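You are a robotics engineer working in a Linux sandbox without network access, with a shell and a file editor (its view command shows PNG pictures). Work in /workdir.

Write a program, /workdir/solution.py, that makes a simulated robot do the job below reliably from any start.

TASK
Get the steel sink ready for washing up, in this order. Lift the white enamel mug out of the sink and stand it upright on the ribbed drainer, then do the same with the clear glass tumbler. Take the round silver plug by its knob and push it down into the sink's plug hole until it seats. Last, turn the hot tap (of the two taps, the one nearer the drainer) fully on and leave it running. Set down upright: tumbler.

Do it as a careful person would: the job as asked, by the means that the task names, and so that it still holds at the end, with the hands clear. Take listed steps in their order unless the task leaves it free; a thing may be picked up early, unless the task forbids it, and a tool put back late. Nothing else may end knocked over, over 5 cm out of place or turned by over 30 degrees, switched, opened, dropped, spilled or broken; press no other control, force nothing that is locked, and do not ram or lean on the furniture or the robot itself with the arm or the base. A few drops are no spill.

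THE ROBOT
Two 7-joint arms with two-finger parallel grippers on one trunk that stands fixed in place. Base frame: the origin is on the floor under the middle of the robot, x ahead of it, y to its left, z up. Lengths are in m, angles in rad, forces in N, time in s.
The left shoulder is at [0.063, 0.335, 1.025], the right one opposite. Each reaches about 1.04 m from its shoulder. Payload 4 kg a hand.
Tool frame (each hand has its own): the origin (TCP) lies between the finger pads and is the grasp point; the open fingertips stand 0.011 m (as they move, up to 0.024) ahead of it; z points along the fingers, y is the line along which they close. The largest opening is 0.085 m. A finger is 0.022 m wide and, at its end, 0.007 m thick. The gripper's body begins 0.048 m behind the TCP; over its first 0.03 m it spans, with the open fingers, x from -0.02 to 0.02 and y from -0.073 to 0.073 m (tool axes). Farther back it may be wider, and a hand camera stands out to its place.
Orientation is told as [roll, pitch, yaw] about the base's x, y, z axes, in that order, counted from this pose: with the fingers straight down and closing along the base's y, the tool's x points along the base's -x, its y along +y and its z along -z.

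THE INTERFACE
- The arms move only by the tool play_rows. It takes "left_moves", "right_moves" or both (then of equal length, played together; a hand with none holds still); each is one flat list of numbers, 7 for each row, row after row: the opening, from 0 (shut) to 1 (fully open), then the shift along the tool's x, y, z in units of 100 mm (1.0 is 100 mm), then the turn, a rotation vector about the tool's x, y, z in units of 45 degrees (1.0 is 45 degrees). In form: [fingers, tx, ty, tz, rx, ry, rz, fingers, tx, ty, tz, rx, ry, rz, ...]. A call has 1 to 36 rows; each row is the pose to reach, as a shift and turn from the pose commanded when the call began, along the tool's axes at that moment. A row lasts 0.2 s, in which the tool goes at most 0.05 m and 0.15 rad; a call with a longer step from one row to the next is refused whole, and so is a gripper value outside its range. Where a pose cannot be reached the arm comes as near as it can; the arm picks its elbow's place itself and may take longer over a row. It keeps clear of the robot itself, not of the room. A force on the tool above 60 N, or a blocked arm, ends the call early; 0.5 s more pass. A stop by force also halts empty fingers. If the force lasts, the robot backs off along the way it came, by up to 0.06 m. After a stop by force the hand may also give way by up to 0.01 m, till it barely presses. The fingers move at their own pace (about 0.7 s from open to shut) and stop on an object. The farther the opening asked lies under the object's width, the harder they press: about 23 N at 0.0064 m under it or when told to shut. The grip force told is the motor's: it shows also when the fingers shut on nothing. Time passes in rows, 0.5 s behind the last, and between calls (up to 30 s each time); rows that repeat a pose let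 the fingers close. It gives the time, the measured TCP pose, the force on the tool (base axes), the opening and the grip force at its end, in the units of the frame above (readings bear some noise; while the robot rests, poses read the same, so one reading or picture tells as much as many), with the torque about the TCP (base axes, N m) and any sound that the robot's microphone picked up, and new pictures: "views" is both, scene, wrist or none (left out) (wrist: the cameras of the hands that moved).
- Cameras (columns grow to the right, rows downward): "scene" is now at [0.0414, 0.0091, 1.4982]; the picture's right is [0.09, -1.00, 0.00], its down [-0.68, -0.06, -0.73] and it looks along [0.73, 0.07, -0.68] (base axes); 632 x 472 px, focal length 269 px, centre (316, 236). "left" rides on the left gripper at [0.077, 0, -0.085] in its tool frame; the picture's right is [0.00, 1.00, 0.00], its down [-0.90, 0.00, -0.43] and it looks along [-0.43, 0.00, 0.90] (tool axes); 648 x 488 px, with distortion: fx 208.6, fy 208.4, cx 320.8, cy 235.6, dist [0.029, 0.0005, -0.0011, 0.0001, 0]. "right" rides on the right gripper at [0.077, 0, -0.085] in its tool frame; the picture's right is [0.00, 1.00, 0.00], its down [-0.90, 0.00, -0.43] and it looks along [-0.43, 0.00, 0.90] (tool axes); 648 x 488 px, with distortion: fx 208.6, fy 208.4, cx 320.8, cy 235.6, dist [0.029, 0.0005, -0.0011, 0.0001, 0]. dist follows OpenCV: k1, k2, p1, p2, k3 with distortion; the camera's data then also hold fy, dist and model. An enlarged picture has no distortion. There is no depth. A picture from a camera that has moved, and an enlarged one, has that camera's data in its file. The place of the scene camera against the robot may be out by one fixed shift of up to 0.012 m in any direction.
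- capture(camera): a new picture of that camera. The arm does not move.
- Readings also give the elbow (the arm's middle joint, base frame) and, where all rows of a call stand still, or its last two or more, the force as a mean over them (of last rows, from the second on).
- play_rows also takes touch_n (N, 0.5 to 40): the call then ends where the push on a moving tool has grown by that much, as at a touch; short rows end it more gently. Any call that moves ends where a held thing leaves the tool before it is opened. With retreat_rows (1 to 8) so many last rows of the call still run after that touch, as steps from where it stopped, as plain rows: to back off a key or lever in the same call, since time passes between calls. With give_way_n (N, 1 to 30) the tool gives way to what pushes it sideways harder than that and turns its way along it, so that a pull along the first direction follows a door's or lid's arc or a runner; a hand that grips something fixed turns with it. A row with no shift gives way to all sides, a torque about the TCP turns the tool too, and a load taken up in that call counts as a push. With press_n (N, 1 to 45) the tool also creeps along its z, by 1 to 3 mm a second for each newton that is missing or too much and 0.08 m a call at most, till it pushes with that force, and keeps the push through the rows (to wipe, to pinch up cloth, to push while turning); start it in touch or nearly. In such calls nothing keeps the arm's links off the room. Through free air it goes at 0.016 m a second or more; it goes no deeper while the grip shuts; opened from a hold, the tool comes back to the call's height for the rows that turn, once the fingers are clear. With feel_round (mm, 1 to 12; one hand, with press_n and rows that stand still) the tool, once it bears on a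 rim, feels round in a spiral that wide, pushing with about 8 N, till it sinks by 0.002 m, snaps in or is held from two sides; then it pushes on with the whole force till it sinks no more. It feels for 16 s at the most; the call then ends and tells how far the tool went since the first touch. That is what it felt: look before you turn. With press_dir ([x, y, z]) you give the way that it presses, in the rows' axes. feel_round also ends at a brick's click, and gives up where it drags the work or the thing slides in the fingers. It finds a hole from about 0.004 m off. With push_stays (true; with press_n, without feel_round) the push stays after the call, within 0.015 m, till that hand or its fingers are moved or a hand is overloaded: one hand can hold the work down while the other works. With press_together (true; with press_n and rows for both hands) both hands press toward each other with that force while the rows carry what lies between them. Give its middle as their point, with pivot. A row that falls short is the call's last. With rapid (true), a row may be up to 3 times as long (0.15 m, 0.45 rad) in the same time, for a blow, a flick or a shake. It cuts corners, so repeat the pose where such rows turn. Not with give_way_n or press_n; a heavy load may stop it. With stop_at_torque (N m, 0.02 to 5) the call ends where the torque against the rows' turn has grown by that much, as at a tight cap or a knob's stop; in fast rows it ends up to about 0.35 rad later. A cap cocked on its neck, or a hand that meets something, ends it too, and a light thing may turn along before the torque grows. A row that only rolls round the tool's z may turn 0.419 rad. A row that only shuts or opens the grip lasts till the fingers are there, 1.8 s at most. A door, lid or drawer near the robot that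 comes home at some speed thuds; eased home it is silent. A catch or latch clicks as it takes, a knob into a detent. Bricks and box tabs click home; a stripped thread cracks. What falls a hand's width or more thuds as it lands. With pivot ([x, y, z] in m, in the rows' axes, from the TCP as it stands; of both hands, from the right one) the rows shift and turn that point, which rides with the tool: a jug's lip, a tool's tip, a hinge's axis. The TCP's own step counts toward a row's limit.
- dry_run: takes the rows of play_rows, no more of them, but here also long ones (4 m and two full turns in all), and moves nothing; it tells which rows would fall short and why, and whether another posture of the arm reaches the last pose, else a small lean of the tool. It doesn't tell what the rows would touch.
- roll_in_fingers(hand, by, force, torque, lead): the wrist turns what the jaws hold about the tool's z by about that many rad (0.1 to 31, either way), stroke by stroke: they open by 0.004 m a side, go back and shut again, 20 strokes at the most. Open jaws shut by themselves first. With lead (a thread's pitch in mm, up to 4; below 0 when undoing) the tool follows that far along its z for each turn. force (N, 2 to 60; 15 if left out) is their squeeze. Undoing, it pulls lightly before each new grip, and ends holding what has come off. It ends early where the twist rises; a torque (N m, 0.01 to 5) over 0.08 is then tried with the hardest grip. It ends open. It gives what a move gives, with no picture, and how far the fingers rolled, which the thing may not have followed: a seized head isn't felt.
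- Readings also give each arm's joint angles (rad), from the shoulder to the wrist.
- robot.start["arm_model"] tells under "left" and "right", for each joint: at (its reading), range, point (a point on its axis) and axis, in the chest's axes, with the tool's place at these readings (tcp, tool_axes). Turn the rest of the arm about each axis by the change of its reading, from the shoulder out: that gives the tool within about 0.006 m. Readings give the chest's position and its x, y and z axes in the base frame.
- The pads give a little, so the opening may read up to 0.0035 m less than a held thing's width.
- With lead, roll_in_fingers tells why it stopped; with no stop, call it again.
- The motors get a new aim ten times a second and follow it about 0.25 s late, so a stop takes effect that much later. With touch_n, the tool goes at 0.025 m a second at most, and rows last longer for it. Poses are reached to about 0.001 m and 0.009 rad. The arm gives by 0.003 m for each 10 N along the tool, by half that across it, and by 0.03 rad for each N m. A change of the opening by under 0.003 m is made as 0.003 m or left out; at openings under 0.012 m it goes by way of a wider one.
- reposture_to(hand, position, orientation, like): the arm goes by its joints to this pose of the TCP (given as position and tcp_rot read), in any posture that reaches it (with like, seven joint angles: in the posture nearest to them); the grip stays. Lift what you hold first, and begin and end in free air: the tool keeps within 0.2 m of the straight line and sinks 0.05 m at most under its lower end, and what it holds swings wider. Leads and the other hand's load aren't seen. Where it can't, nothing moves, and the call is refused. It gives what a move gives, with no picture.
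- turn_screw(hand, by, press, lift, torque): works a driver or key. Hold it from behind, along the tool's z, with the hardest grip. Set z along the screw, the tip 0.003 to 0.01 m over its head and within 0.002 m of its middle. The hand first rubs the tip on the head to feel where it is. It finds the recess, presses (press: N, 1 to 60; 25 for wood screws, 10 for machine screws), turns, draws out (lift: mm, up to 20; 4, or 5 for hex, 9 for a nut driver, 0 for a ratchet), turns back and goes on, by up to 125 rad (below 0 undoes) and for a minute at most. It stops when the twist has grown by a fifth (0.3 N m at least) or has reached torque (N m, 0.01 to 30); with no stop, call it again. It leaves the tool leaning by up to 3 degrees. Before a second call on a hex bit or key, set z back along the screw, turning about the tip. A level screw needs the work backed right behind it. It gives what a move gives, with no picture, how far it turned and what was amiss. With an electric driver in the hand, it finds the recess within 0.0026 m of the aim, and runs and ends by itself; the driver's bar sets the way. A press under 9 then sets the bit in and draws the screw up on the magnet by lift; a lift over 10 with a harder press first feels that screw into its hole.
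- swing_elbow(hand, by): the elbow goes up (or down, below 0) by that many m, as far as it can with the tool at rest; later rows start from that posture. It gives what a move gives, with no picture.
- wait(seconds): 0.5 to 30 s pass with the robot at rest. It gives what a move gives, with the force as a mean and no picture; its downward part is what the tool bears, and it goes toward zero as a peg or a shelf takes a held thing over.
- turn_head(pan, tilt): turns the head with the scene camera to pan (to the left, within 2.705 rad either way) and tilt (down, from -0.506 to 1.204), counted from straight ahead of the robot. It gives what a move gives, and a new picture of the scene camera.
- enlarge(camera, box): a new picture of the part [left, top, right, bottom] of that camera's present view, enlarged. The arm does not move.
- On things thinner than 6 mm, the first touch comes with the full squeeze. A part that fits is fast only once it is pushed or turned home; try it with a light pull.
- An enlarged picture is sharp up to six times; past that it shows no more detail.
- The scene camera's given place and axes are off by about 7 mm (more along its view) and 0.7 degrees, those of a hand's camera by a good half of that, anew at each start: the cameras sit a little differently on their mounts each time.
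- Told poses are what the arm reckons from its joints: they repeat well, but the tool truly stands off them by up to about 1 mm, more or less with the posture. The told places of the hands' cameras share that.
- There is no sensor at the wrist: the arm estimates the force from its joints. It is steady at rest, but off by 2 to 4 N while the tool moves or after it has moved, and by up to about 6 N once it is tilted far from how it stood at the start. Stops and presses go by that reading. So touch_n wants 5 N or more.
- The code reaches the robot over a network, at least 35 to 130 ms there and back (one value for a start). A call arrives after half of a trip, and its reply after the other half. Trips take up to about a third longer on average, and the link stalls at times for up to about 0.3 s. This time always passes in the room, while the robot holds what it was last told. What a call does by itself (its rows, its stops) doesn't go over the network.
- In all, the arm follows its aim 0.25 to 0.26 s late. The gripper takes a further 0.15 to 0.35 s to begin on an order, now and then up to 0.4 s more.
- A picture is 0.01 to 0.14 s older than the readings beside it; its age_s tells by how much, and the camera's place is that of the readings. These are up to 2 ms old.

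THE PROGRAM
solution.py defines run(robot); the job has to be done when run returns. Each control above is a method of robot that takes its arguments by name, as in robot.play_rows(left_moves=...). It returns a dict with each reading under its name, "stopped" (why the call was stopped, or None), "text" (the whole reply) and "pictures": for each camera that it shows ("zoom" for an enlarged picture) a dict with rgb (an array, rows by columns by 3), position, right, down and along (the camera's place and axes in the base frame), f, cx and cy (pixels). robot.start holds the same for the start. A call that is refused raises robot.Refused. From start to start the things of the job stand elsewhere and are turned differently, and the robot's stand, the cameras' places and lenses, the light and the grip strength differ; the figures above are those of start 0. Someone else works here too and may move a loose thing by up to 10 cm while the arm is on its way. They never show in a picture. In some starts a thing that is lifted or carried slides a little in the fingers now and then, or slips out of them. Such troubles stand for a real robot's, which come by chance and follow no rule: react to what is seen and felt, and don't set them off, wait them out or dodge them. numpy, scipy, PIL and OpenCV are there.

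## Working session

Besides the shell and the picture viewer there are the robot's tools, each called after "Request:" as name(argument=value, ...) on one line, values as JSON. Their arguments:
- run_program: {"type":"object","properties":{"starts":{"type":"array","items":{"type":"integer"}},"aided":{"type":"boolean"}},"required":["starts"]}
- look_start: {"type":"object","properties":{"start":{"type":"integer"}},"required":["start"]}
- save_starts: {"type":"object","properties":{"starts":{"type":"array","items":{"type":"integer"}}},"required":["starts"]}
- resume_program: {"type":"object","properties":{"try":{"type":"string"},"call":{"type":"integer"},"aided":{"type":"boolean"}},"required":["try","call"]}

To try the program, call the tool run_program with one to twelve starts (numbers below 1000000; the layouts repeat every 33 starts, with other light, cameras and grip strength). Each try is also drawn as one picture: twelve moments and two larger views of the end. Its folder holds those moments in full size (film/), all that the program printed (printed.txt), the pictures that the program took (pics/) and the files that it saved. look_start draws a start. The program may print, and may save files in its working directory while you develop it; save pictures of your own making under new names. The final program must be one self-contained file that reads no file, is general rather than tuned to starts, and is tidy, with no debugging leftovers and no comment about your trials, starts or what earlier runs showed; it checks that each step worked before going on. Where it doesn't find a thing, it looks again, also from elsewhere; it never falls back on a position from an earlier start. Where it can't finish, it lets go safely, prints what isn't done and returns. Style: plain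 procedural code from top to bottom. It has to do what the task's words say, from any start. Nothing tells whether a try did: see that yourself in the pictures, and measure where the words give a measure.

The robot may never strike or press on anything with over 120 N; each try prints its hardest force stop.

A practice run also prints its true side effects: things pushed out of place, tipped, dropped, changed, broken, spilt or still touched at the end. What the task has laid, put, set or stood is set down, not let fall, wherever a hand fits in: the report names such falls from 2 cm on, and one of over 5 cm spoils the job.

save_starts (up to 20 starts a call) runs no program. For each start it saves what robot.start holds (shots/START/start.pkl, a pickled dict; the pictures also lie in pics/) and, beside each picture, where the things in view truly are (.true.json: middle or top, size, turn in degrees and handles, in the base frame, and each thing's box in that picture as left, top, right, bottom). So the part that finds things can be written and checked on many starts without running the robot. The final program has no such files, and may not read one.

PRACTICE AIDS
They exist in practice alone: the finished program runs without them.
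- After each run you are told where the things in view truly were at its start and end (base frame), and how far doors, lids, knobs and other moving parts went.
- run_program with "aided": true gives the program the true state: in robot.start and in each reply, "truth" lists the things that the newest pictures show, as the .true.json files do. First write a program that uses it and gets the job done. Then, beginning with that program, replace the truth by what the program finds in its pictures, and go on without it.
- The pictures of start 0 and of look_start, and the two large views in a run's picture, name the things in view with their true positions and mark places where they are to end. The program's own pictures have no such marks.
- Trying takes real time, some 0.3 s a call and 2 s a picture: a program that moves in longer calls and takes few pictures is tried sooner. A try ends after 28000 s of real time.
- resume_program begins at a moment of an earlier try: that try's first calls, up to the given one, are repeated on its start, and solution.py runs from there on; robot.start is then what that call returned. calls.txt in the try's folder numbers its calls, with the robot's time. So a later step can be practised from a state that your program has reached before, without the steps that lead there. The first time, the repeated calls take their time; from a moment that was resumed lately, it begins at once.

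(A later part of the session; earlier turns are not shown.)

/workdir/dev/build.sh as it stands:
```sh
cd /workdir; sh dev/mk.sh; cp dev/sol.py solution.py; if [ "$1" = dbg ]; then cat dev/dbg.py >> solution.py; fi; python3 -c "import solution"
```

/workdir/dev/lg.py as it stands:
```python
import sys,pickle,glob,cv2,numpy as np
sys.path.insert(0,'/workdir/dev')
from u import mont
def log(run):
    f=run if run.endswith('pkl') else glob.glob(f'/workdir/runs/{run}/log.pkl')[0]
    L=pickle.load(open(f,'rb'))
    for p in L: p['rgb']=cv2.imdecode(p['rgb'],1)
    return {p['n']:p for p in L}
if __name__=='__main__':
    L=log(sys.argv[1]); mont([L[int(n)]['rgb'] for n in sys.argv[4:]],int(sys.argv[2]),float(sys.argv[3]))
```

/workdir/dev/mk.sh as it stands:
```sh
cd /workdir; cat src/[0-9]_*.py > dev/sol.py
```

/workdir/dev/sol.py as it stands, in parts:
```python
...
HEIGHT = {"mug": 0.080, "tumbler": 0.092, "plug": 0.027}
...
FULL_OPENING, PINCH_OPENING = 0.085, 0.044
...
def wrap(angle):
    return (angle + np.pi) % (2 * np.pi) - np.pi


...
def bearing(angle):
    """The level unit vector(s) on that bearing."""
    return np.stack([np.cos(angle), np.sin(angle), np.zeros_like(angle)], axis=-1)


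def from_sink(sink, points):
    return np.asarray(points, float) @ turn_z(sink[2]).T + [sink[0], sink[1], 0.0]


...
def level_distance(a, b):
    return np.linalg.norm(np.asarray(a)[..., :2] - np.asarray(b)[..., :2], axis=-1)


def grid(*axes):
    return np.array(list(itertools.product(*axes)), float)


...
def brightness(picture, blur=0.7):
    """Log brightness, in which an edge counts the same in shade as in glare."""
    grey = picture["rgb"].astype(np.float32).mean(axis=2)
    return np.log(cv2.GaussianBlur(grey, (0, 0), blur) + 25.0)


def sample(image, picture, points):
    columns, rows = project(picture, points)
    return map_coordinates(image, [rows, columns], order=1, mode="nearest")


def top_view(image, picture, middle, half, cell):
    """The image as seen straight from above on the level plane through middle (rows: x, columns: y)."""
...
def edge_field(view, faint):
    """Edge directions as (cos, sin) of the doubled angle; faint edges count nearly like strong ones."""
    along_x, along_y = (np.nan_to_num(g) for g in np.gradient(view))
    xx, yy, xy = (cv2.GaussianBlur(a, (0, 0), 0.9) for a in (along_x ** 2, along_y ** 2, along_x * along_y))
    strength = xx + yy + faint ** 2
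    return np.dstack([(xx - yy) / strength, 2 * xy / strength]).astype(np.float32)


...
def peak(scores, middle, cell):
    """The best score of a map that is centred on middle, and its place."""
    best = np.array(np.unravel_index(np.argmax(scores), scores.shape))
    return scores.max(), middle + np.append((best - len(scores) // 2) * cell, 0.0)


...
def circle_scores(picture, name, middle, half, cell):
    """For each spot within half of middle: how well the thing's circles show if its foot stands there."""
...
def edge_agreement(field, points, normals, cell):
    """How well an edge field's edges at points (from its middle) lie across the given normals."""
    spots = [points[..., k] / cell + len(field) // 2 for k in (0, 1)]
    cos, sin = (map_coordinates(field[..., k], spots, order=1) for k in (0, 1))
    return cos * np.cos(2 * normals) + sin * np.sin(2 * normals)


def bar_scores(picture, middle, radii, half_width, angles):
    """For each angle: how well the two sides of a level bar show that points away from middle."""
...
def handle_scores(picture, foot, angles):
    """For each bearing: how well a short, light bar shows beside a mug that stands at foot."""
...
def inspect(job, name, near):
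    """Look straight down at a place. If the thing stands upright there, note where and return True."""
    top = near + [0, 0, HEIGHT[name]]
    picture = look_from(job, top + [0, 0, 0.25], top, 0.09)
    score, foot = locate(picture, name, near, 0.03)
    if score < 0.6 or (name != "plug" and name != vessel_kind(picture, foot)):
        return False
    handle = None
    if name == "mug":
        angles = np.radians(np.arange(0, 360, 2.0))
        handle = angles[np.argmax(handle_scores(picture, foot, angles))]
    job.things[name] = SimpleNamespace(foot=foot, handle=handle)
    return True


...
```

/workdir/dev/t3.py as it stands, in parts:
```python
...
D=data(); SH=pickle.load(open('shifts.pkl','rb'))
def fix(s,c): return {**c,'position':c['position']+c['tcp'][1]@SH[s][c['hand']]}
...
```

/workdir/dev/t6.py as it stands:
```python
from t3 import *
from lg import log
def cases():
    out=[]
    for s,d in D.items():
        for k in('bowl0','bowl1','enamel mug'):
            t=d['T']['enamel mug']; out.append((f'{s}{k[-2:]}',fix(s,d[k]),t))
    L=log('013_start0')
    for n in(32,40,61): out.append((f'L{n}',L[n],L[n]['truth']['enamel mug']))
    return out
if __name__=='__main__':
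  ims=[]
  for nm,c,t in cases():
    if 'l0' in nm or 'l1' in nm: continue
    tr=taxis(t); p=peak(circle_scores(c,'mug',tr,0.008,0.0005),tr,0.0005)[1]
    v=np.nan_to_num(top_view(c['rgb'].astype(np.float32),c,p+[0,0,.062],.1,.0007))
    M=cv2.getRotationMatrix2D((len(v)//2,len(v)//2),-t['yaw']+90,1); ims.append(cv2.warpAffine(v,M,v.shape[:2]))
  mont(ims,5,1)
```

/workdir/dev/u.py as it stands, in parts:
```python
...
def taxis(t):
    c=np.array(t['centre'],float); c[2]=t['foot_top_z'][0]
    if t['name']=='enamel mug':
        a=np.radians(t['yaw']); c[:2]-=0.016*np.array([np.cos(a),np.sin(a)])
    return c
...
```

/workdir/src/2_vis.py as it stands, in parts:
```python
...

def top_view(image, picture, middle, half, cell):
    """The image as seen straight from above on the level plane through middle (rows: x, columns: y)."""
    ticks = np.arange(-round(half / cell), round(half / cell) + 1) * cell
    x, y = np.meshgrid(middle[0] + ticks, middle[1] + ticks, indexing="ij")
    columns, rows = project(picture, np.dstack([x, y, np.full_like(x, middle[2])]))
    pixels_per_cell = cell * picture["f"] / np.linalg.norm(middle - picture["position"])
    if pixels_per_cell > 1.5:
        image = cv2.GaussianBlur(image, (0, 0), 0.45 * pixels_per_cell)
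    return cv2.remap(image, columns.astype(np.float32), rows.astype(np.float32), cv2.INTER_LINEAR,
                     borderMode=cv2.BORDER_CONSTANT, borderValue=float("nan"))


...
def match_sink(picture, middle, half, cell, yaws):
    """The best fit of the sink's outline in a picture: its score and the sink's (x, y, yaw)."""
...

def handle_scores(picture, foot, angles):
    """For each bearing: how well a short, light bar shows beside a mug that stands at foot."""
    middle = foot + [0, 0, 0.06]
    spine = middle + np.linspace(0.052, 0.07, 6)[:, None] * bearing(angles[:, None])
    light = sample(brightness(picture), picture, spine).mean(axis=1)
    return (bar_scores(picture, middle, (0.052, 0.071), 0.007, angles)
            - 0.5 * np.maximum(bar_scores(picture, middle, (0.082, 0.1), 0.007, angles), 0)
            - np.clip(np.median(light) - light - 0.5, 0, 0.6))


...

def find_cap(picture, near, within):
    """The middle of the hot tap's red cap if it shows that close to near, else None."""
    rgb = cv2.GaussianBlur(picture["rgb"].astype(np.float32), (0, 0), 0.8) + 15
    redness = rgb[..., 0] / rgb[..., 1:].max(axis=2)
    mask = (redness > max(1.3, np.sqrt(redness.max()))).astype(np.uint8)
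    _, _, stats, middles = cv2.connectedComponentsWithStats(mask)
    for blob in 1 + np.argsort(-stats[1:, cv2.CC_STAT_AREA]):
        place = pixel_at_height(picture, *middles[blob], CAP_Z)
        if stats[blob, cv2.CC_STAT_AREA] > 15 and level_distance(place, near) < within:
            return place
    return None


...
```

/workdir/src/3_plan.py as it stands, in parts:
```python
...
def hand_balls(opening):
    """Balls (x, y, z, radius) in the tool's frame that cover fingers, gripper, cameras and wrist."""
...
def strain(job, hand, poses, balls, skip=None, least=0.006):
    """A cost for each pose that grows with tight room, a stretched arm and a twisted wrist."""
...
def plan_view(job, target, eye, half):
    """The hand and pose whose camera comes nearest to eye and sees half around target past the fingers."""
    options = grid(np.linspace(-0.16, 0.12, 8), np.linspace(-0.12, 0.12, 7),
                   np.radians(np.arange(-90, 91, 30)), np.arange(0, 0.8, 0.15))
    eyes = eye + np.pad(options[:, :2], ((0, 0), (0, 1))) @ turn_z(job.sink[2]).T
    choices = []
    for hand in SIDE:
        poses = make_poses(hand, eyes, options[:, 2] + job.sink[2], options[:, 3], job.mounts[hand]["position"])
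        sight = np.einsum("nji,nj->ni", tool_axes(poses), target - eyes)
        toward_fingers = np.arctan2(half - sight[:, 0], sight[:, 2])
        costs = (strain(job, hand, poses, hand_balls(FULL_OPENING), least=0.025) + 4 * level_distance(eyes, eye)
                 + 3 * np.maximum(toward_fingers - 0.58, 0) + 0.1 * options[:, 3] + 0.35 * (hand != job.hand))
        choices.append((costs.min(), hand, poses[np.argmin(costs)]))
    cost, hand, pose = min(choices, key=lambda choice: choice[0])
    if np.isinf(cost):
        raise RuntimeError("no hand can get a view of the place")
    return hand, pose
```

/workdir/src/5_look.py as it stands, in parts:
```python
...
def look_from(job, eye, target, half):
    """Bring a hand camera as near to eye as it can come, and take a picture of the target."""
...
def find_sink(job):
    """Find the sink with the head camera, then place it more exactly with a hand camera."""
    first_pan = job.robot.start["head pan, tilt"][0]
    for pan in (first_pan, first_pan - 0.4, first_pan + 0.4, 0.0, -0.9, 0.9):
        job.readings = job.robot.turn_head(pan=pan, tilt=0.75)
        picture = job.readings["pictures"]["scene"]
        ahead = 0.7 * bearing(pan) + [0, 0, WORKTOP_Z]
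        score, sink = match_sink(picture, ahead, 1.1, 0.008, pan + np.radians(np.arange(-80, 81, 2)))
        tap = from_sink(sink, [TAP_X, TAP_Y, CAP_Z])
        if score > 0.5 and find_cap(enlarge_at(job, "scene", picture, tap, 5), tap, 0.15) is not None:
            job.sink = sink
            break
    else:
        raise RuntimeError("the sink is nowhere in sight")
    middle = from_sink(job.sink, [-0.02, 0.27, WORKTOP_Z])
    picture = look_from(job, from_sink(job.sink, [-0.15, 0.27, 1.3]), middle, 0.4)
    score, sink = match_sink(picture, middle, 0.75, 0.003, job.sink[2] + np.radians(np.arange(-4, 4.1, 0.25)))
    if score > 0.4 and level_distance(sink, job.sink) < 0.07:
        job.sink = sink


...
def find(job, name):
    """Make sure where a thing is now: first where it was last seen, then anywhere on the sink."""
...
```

View /workdir/view/a.png

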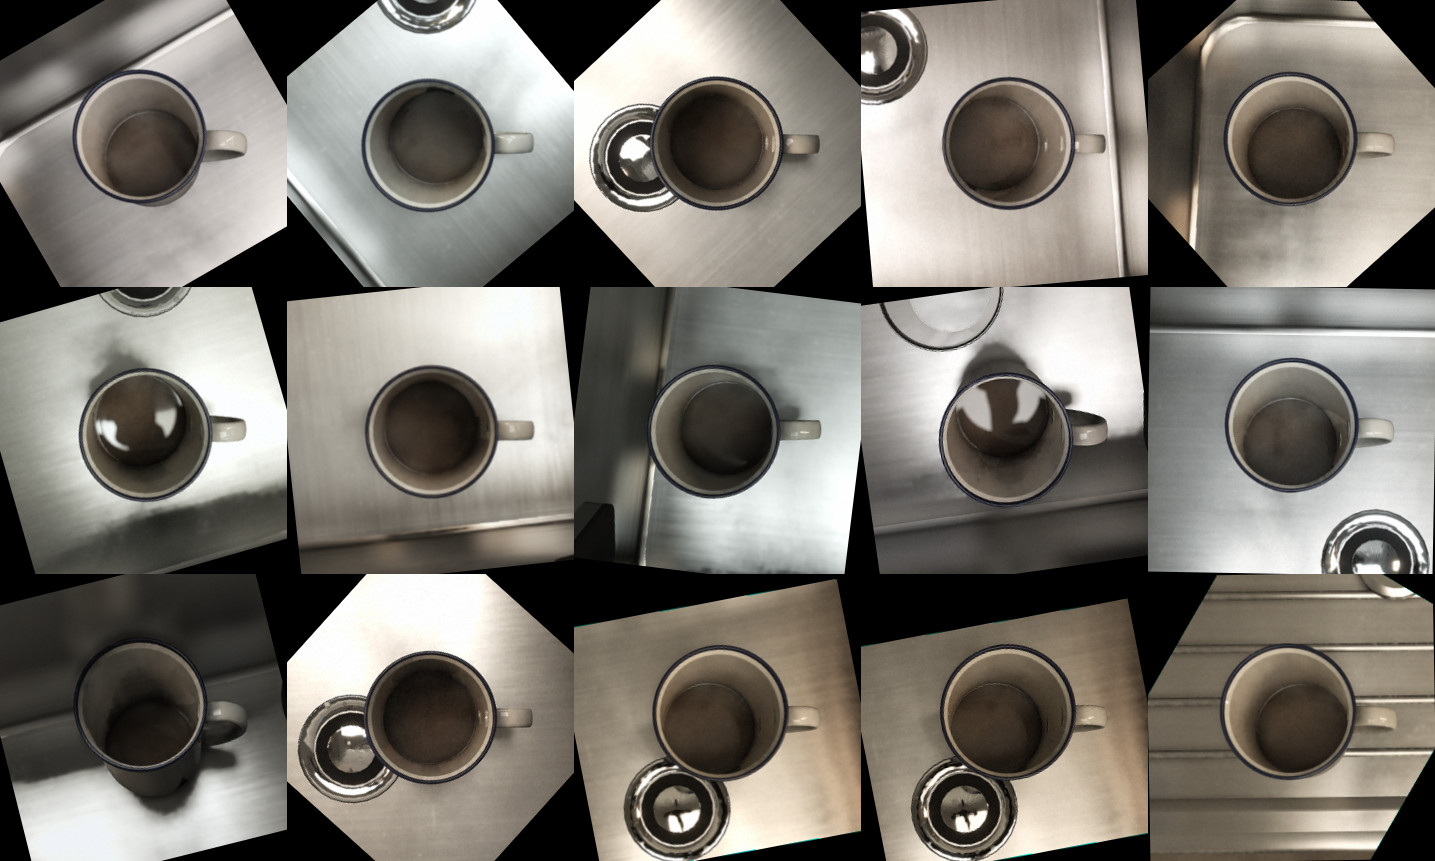

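```bash
cd /workdir/dev && cat > t7.py <<'EOF'
from t6 import *
def log_colour(picture,blur=0.7):
    return np.log(cv2.GaussianBlur(picture["rgb"].astype(np.float32),(0,0),blur)+15.0)
def colours(picture,points):
    im=log_colour(picture); return np.stack([sample(im[...,k],picture,points) for k in range(3)],-1)
def hs(picture,foot,angles,w1=1.0,w2=4,hw=.007,z=.064,wend=.3):
    middle=foot+[0,0,z]
    enamel=np.median(colours(picture,foot+[0,0,.078]+.0385*bearing(angles)),axis=0)
    patch=grid(np.linspace(.05,.066,6),(-.004,0,.004))
    a=angles[:,None]
    d=colours(picture,middle+patch[:,:1]*bearing(a)+patch[:,1:]*bearing(a+np.pi/2))-enamel
    light=d.mean(-1); hue=np.abs(d-light[...,None]).mean(-1)
    cell=.0005; field=edge_field(top_view(brightness(picture),picture,foot+[0,0,.045],.09,cell),.015)
    tip=edge_agreement(field,.0765*bearing(a)+np.linspace(-.005,.005,5)[:,None]*bearing(a+np.pi/2),a,cell).mean(1)
    return bar_scores(picture,middle,(.05,.069),hw,angles)+wend*tip-.5*np.maximum(bar_scores(picture,middle,(.082,.1),hw,angles),0)-w1*np.abs(light).mean(1)-w2*hue.mean(1)
def blue(picture,foot):
    a=np.radians(np.arange(0,360,2.))
    r=np.arange(.032,.053,.001)
    c=colours(picture,foot+[0,0,.079]+r[:,None,None]*bearing(a)); b=np.median(c[...,2]-c[...,0],axis=1)
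    return b[8:16].max()-max(b[:3].mean(),b[-2:].mean())
an=np.radians(np.arange(0,360,2.))
if __name__=='__main__':
  C=[]
  for nm,c,t in cases():
    tr=taxis(t); p=peak(circle_scores(c,'mug',tr,0.008,0.0005),tr,0.0005)[1]; C.append((nm,c,t,p))
  for kw in ({},{'w1':.5},{'w1':1.5},{'w2':0},{'w2':10},{'wend':0},{'hw':.0065},{'hw':.0075},{'z':.06},{'z':.068}):
    o=[]
    for nm,c,t,p in C:
        s=hs(c,p,an,**kw); near=np.abs(wrap(an-np.radians(t['yaw'])))<.35
        o.append(s[near].max()-s[~near].max())
    o=np.array(o); cl=np.array(['l0' not in x[0] and 'l1' not in x[0] for x in C])
    print(kw,np.sort(o[cl])[:5].round(2),o[cl].mean().round(2),np.sort(o[~cl])[:5].round(2),o[~cl].mean().round(2))
  print([(nm,round(float(blue(c,p)),2)) for nm,c,t,p in C])
  o=[]
  for s,d in D.items():
    for k in('bowl0','bowl1','tumbler'):
        c=fix(s,d[k]); tr=taxis(d['T']['tumbler']); p=peak(circle_scores(c,'mug',tr,0.02,0.001),tr,0.001)[1]; o.append(round(float(blue(c,p)),2))
  print(o)
EOF
python3 t7.py
```

```text
{} [0.09 0.2  0.24 0.37 0.38] 0.53 [-1.08 -0.07 -0.    0.05  0.06] 0.34
{'w1': 0.5} [0.07 0.28 0.4  0.48 0.5 ] 0.64 [-0.66  0.04  0.07  0.18  0.19] 0.45
{'w1': 1.5} [0.04 0.09 0.12 0.18 0.21] 0.41 [-1.51 -0.18 -0.11 -0.08 -0.07] 0.24
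{'w2': 0} [0.08 0.15 0.18 0.31 0.33] 0.48 [-1.06 -0.07  0.01  0.04  0.07] 0.33
{'w2': 10} [0.04 0.29 0.33 0.4  0.45] 0.6 [-1.13 -0.08 -0.02  0.02  0.09] 0.35
{'wend': 0} [-0.1  -0.08  0.06  0.07  0.19] 0.35 [-1.29 -0.36 -0.34 -0.23 -0.02] 0.22
{'hw': 0.0065} [0.09 0.14 0.22 0.26 0.38] 0.52 [-1.01 -0.    0.    0.04  0.07] 0.35
{'hw': 0.0075} [0.1  0.13 0.29 0.32 0.32] 0.47 [-1.14 -0.13 -0.04 -0.    0.03] 0.31
{'z': 0.06} [-0.14  0.05  0.16  0.23  0.38] 0.51 [-1.08 -0.1  -0.07  0.04  0.14] 0.37
{'z': 0.068} [0.   0.1  0.13 0.19 0.25] 0.45 [-1.13 -0.11 -0.01  0.01  0.08] 0.31
[('1l0', 0.07), ('1l1', 0.02), ('1ug', 0.19), ('3l0', 0.05), ('3l1', 0.01), ('3ug', 0.18), ('8l0', 0.03), ('8l1', 0.02), ('8ug', 0.2), ('11l0', -0.0), ('11l1', 0.06), ('11ug', 0.17), ('12l0', 0.08), ('12l1', 0.06), ('12ug', 0.24), ('14l0', 0.02), ('14l1', -0.0), ('14ug', 0.12), ('16l0', 0.07), ('16l1', 0.01), ('16ug', 0.08), ('17l0', 0.07), ('17l1', 0.04), ('17ug', 0.17), ('18l0', 0.05), ('18l1', 0.05), ('18ug', 0.18), ('24l0', 0.03), ('24l1', 0.01), ('24ug', 0.21), ('29l0', 0.05), ('29l1', 0.06), ('29ug', 0.21), ('31l0', 0.05), ('31l1', 0.02), ('31ug', 0.17), ('L32', 0.22), ('L40', 0.25), ('L61', 0.25)]
[0.0, 0.0, 0.0, -0.0, -0.0, 0.0, 0.0, 0.0, -0.01, 0.01, 0.01, 0.02, 0.0, 0.0, 0.0, 0.0, -0.0, -0.02, 0.0, 0.0, -0.01, 0.0, -0.0, 0.0, 0.0, -0.0, 0.0, -0.0, -0.01, -0.0, 0.0, 0.0, 0.0, 0.01, -0.01, 0.0]
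```

```bash
cd /workdir/dev && cat > t8.py <<'EOF'
from t7 import *
C=[]
for nm,c,t in cases():
    tr=taxis(t); p=peak(circle_scores(c,'mug',tr,0.008,0.0005),tr,0.0005)[1]; C.append((nm,c,t,p))
for kw in ({'w1':.5,'w2':10,'wend':.5},{'w1':.5,'w2':10,'wend':.3},{'w1':.5,'w2':10,'wend':.7},{'w1':.3,'w2':15,'wend':.5}):
    o=[]
    for nm,c,t,p in C:
        s=hs(c,p,an,**kw); near=np.abs(wrap(an-np.radians(t['yaw'])))<.35
        o.append(s[near].max()-s[~near].max())
    o=np.array(o); cl=np.array(['l0' not in x[0] and 'l1' not in x[0] for x in C])
    print(kw,np.sort(o[cl])[:5].round(2),o[cl].mean().round(2),np.sort(o[~cl])[:5].round(2),o[~cl].mean().round(2))
EOF
python3 t8.py
```

```text
{'w1': 0.5, 'w2': 10, 'wend': 0.5} [0.02 0.52 0.62 0.62 0.69] 0.8 [-0.55  0.15  0.18  0.2   0.2 ] 0.52
{'w1': 0.5, 'w2': 10, 'wend': 0.3} [0.03 0.35 0.49 0.54 0.58] 0.71 [-0.7   0.03  0.05  0.12  0.17] 0.46
{'w1': 0.5, 'w2': 10, 'wend': 0.7} [0.04 0.62 0.64 0.68 0.7 ] 0.86 [-0.47  0.03  0.08  0.12  0.18] 0.57
{'w1': 0.3, 'w2': 15, 'wend': 0.5} [0.08 0.58 0.69 0.7  0.76] 0.89 [-0.42  0.14  0.21  0.24  0.25] 0.56
```

```bash
cd /workdir && python3 - <<'EOF'
import re
def sub(f,a,b):
    s=open(f).read(); assert s.count(a)==1,(f,a,s.count(a)); open(f,'w').write(s.replace(a,b))
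s=open('src/2_vis.py').read()
i=s.index('def handle_scores'); j=s.index('def find_cap')
s=s[:i]+'''def handle_bearing(picture, foot):
    """The bearing on which a short bar of the mug's own colour shows beside a mug that stands at foot."""
    angles, cell = np.radians(np.arange(0, 360, 2.0)), 0.0005
    middle, outward, across = foot + [0, 0, 0.064], bearing(angles[:, None]), bearing(angles[:, None] + np.pi / 2)
    sides = bar_scores(picture, middle, (0.05, 0.069), 0.007, angles)
    runs_on = np.maximum(bar_scores(picture, middle, (0.082, 0.1), 0.007, angles), 0)
    field = edge_field(top_view(brightness(picture), picture, foot + [0, 0, 0.045], 0.09, cell), 0.015)
    end = edge_agreement(field, 0.0765 * outward + np.linspace(-0.005, 0.005, 5)[:, None] * across,
                         angles[:, None], cell).mean(axis=1)
    patch = grid(np.linspace(0.05, 0.066, 6), (-0.004, 0, 0.004))
    enamel = np.median(colours(picture, foot + [0, 0, 0.078] + 0.0385 * bearing(angles)), axis=0)
    off = colours(picture, middle + patch[:, :1] * outward + patch[:, 1:] * across) - enamel
    off_shade = off.mean(axis=2, keepdims=True)
    unlike = (0.3 * np.abs(off_shade) + 15 * np.abs(off - off_shade)).mean(axis=(1, 2))
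    return angles[np.argmax(sides + 0.5 * end - 0.5 * runs_on - unlike)]


def vessel_kind(picture, foot):
    """Which of the two vessels stands at foot: the mug's rim is bluer than what lies either side of it."""
    rings = np.arange(0.032, 0.053, 0.001)[:, None, None] * bearing(np.radians(np.arange(0, 360, 2.0)))
    red, _, blue = np.moveaxis(colours(picture, foot + [0, 0, HEIGHT["mug"]] + rings), -1, 0)
    blueness = np.median(blue - red, axis=1)
    return "mug" if blueness[8:16].max() > max(blueness[:3].mean(), blueness[-2:].mean()) + 0.035 else "tumbler"


'''+s[j:]
s=s.replace('''def top_view(''','''def colours(picture, points):
    """Log red, green and blue at base-frame points."""
    image = np.log(cv2.GaussianBlur(picture["rgb"].astype(np.float32), (0, 0), 0.7) + 15.0)
    return np.stack([sample(image[..., k], picture, points) for k in range(3)], axis=-1)


def top_view(''')
open('src/2_vis.py','w').write(s)
sub('src/3_plan.py','''        toward_fingers = np.arctan2(half - sight[:, 0], sight[:, 2])
        costs = (strain(job, hand, poses, hand_balls(FULL_OPENING), least=0.025) + 4 * level_distance(eyes, eye)
                 + 3 * np.maximum(toward_fingers - 0.58, 0) + 0.1 * options[:, 3] + 0.35 * (hand != job.hand))
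''','''        hidden = np.hypot(np.maximum(np.arctan2(half - sight[:, 0], sight[:, 2]) - 0.58, 0),
                          np.maximum(np.arctan2(half + sight[:, 0], sight[:, 2]) - 0.40, 0))
        costs = (strain(job, hand, poses, hand_balls(FULL_OPENING), least=0.025) + 4 * level_distance(eyes, eye)
                 + 3 * hidden + half * np.abs(options[:, 2]) + 0.1 * options[:, 3] + 0.35 * (hand != job.hand))
''')
sub('src/5_look.py','''    picture = look_from(job, from_sink(job.sink, [-0.15, 0.27, 1.3]), middle, 0.4)
    score, sink = match_sink(picture, middle, 0.75, 0.003, job.sink[2] + np.radians(np.arange(-4, 4.1, 0.25)))
    if score > 0.4 and level_distance(sink, job.sink) < 0.07:
        job.sink = sink
''','''    for eye in ([-0.17, 0.27, 1.33], [-0.22, 0.17, 1.36], [-0.1, 0.35, 1.3]):
        picture = look_from(job, from_sink(job.sink, eye), middle, 0.4)
        score, sink = match_sink(picture, middle, 0.75, 0.003, job.sink[2] + np.radians(np.arange(-4, 4.1, 0.25)))
        if score > 0.35 and level_distance(sink, job.sink) < 0.1:
            job.sink = sink
            return
    raise RuntimeError("the sink is not where the head camera showed it")
''')
open('dev/ed.py','w').write('''def sub(f,a,b):
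    f='/workdir/src/'+f if '/' not in f else f
    s=open(f).read(); assert s.count(a)==1,(f,a,s.count(a)); open(f,'w').write(s.replace(a,b))
def fn(f,name,b):
    f='/workdir/src/'+f if '/' not in f else f
    s=open(f).read(); i=s.index('def '+name+'('); j=s.find('\\n\\n\\n',i)
    open(f,'w').write(s[:i]+b.strip('\\n')+(s[j:] if j>0 else '\\n\\n') if b else s[:i]+s[j+3:])
''')
EOF
sh dev/build.sh dbg; sed -n 1,12p runs/013_start0/calls.txt | cut -c1-150
```

```text
1 4.2 s play_rows
2 9.0 s play_rows
3 13.1 s play_rows
4 17.9 s play_rows
5 19.0 s turn_head
6 19.8 s enlarge
7 23.1 s play_rows
8 25.8 s play_rows
9 25.9 s enlarge
10 27.1 s play_rows
11 27.2 s enlarge
12 30.7 s play_rows
```

Request:
run_program(starts=[0], aided=true)

```text
start 0: the program crashed; ended at 66 s after 32 calls; force stops 0; side effects: none; picture: runs/014_start0/film.png
truly, at the start (base frame, m): enamel mug middle [0.789, -0.281, 0.657], turned -101.0 degrees; catering sink drainer top [0.725, 0.345, 0.895], turned -90.0 degrees; tumbler middle [0.586, -0.375, 0.663], turned -20.0 degrees; plug middle [0.668, 0.269, 0.908], turned -82.0 degrees; catering sink plug hole top [0.73, -0.228, 0.617], turned -90.0 degrees; hot tap head middle [0.99, -0.138, 1.073], turned to 0.0 degrees (shut 0.0, open 85.0)
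truly, at the end (base frame, m): enamel mug middle [0.789, -0.281, 0.657], turned -101.0 degrees; catering sink drainer top [0.725, 0.345, 0.895], turned -90.0 degrees; tumbler middle [0.586, -0.375, 0.663], turned -20.0 degrees; plug middle [0.668, 0.269, 0.908], turned -82.0 degrees; catering sink plug hole top [0.73, -0.228, 0.617], turned -90.0 degrees; hot tap head middle [0.99, -0.138, 1.073], turned to 0.0 degrees (shut 0.0, open 85.0); cold tap head middle [0.99, -0.318, 1.073], turned to 0.0 degrees (shut 0.0, open 85.0)
truly, parts that move: hot tap head turns from 0 (shut) to 85 (open) degrees: 0 at the start, 0 to 0 on the way, 0 at the end; cold tap head turns from 0 (shut) to 85 (open) degrees: 0 at the start, 0 to 0 on the way, 0 at the end
  18 clear_the_view  -> None 
  19 match_sink pic#None [0.6969 0.0657 0.902 ] 1.1 0.008 arr(81,) -> (0.7238, [ 0.6809 -0.2204 -0.0107]) 
  27 camera_shift pic#11 [0.5709 0.2611 1.0599] arr(3, 3) 0.0853 -> (0.4647, [-0.0004 -0.0018  0.0013]) 
  30 match_sink pic#13 [0.6638 0.0498 0.902 ] 0.75 0.003 arr(33,) -> (0.5121, [ 0.7272 -0.2273 -0.0064]) 
  39 locate pic#19 plug [0.6707 0.2701 0.895 ] 0.03 -> (0.8543, [0.6707 0.2689 0.895 ]) ERR [ 2.7 -0.1  0.5] tilt 0 yaw -82.0
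  39 inspect plug [0.6707 0.2701 0.895 ] -> True {foot=[0.6707 0.2689 0.895 ] handle=None}
  58 camera_shift pic#28 [0.6144 0.2534 1.0605] arr(3, 3) 0.0853 -> (0.4627, [-0.0024 -0.0022  0.0015]) 
  66 locate pic#32 mug [ 0.7969 -0.2679  0.617 ] 0.03 -> (0.9342, [ 0.7938 -0.2676  0.617 ]) ERR [ 1.8 -2.3  0. ] tilt 0 yaw -101.0
  66 vessel_kind pic#32 [ 0.7938 -0.2676  0.617 ] -> mug 
Traceback (most recent call last):
  File "solution.py", line 1067, in run
    try: _run(_R(robot))
         ~~~~^^^^^^^^^^^
  File "solution.py", line 1008, in run
    if not keep_trying(job, *step):
           ~~~~~~~~~~~^^^^^^^^^^^^
  File "solution.py", line 986, in keep_trying
    if job.load is None and step(job, *arguments):
                            ~~~~^^^^^^^^^^^^^^^^^
  File "solution.py", line 977, in look_round
    survey(job, BOWL, ["mug", "tumbler"])
    ~~~~~~^^^^^^^^^^^^^^^^^^^^^^^^^^^^^^^
  File "solution.py", line 722, in survey
    inspect(job, name, foot)
    ~~~~~~~^^^^^^^^^^^^^^^^^
  File "solution.py", line 1030, in g
    r=f(*a,**k)
  File "solution.py", line 695, in inspect
    handle = angles[np.argmax(handle_scores(picture, foot, angles))]
                              ^^^^^^^^^^^^^
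NameError: name 'handle_scores' is not defined. Did you mean: 'circle_scores'?
```

```bash
cd /workdir/dev && python3 - <<'EOF'
from ed import *
sub('5_look.py','''    handle = None
    if name == "mug":
        angles = np.radians(np.arange(0, 360, 2.0))
        handle = angles[np.argmax(handle_scores(picture, foot, angles))]
    job.things[name] = SimpleNamespace(foot=foot, handle=handle)
''','''    job.things[name] = SimpleNamespace(foot=foot, handle=handle_bearing(picture, foot) if name == "mug" else None)
''')
EOF
sh build.sh dbg; python3 -m pyflakes sol.py 2>&1 | head -3
```

```text
python3.13: No module named pyflakes
```

Request:
run_program(starts=[0], aided=true)

```text
start 0: the program ran to its end; ended at 408 s after 230 calls; force stops 0; side effects: none; picture: runs/015_start0/film.png
truly, at the start (base frame, m): enamel mug middle [0.789, -0.281, 0.657], turned -101.0 degrees; catering sink drainer top [0.725, 0.345, 0.895], turned -90.0 degrees; tumbler middle [0.586, -0.375, 0.663], turned -20.0 degrees; plug middle [0.668, 0.269, 0.908], turned -82.0 degrees; catering sink plug hole top [0.73, -0.228, 0.617], turned -90.0 degrees; hot tap head middle [0.99, -0.138, 1.073], turned to 0.0 degrees (shut 0.0, open 85.0)
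truly, at the end (base frame, m): enamel mug middle [0.644, 0.475, 0.935], turned 89.0 degrees; catering sink drainer top [0.725, 0.345, 0.895], turned -90.0 degrees; tumbler middle [0.562, 0.189, 0.941], turned 80.0 degrees; plug middle [0.729, -0.229, 0.63], turned -124.0 degrees; catering sink plug hole top [0.73, -0.228, 0.617], turned -90.0 degrees; hot tap head middle [0.99, -0.138, 1.073], turned to 85.0 degrees (shut 0.0, open 85.0)
truly, parts that move: hot tap head turns from 0 (shut) to 85 (open) degrees: 0 at the start, 0 to 85 on the way, 85 at the end; cold tap head turns from 0 (shut) to 85 (open) degrees: 0 at the start, 0 to 0 on the way, 0 at the end
3208
  365 look_at_tap [-0.002  1.15   0.   ] -> ([ 0.9922 -0.1387  1.076 ], 1.152) {'centre': [0.99, -0.138, 1.073], 'now': 65.9}
  369 feel_toward [ 0.9513 -0.1473  1.0858 -0.002   1.15    0.    ] 8 -> False at [ 0.9518 -0.1481  1.0854 -0.0126  1.147   0.012 ] F [-0.8 -2.4 -0.2] w 0.0 el 1.2789
  ! call 205 ["stopped in row 5 (right hand): the force on the tool changed by as much as was asked; the commanded pose now lies on the row's lin"]
  372 feel_toward [ 0.9848 -0.153   1.0876 -0.0036  1.157  -0.003 ] 14 0.002 -> True at [ 0.9557 -0.153   1.0875 -0.0016  1.15   -0.007 ] F [-0.7  0.8 -1.9] w 0.0 el 1.276
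  374 look_at_tap [-0.002  1.15   0.   ] -> ([ 0.9923 -0.1388  1.076 ], 1.169) {'centre': [0.99, -0.138, 1.073], 'now': 67.2}
  376 set_fingers 0.044 -> None at [ 0.9017 -0.1378  1.116   0.0046  1.15   -0.007 ] F [ 2.6 -2.  -1.7] w 0.0435 el 1.3199
  378 look_at_tap [-0.002  1.15   0.   ] -> ([ 0.9921 -0.1389  1.076 ], 1.169) {'centre': [0.99, -0.138, 1.073], 'now': 67.2}
  382 feel_toward [ 0.9515 -0.1478  1.0858 -0.002   1.15    0.    ] 8 -> False at [ 0.9513 -0.1475  1.0854  0.0004  1.148  -0.002 ] F [ 0.6 -1.8 -2.9] w 0.0 el 1.2792
  ! call 215 ["stopped in row 7 (right hand): the force on the tool changed by as much as was asked; the commanded pose now lies on the row's lin"]
  385 feel_toward [ 0.9851 -0.1541  1.0868 -0.0016  1.149   0.002 ] 14 0.002 -> True at [ 0.9597 -0.1535  1.0887 -0.0016  1.143   0.    ] F [-0.1 -1.1  1. ] w 0.0 el 1.2741
  388 look_at_tap [-0.002  1.15   0.   ] -> ([ 0.9921 -0.139   1.076 ], 1.335) {'centre': [0.99, -0.138, 1.073], 'now': 76.7}
  389 set_fingers 0.044 -> None at [ 0.902  -0.1375  1.1158 -0.0016  1.143   0.002 ] F [ 1.8 -1.4 -1.1] w 0.044 el 1.3199
  391 look_at_tap [-0.002  1.15   0.   ] -> ([ 0.9925 -0.1391  1.076 ], 1.335) {'centre': [0.99, -0.138, 1.073], 'now': 76.7}
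  395 feel_toward [ 0.9547 -0.1508  1.0858 -0.002   1.15    0.    ] 8 -> False at [ 0.9548 -0.1509  1.086  -0.0036  1.152   0.001 ] F [ 1.6 -0.7 -2.3] w 0.0 el 1.277
  ! call 225 ["stopped in row 6 (right hand): the force on the tool changed by as much as was asked; the commanded pose now lies on the row's lin"]
  397 feel_toward [ 0.9889 -0.1554  1.0878 -0.0016  1.152   0.003 ] 14 0.002 -> True at [ 0.9618 -0.156   1.0884  0.0036  1.139  -0.01  ] F [-2.2  0.8  0.1] w 0.0 el 1.2721
  400 look_at_tap [-0.002  1.15   0.   ] -> ([ 0.9918 -0.139   1.076 ], 1.484) {'centre': [0.99, -0.138, 1.073], 'now': 85.0}
Done: turn the hot tap fully on
```

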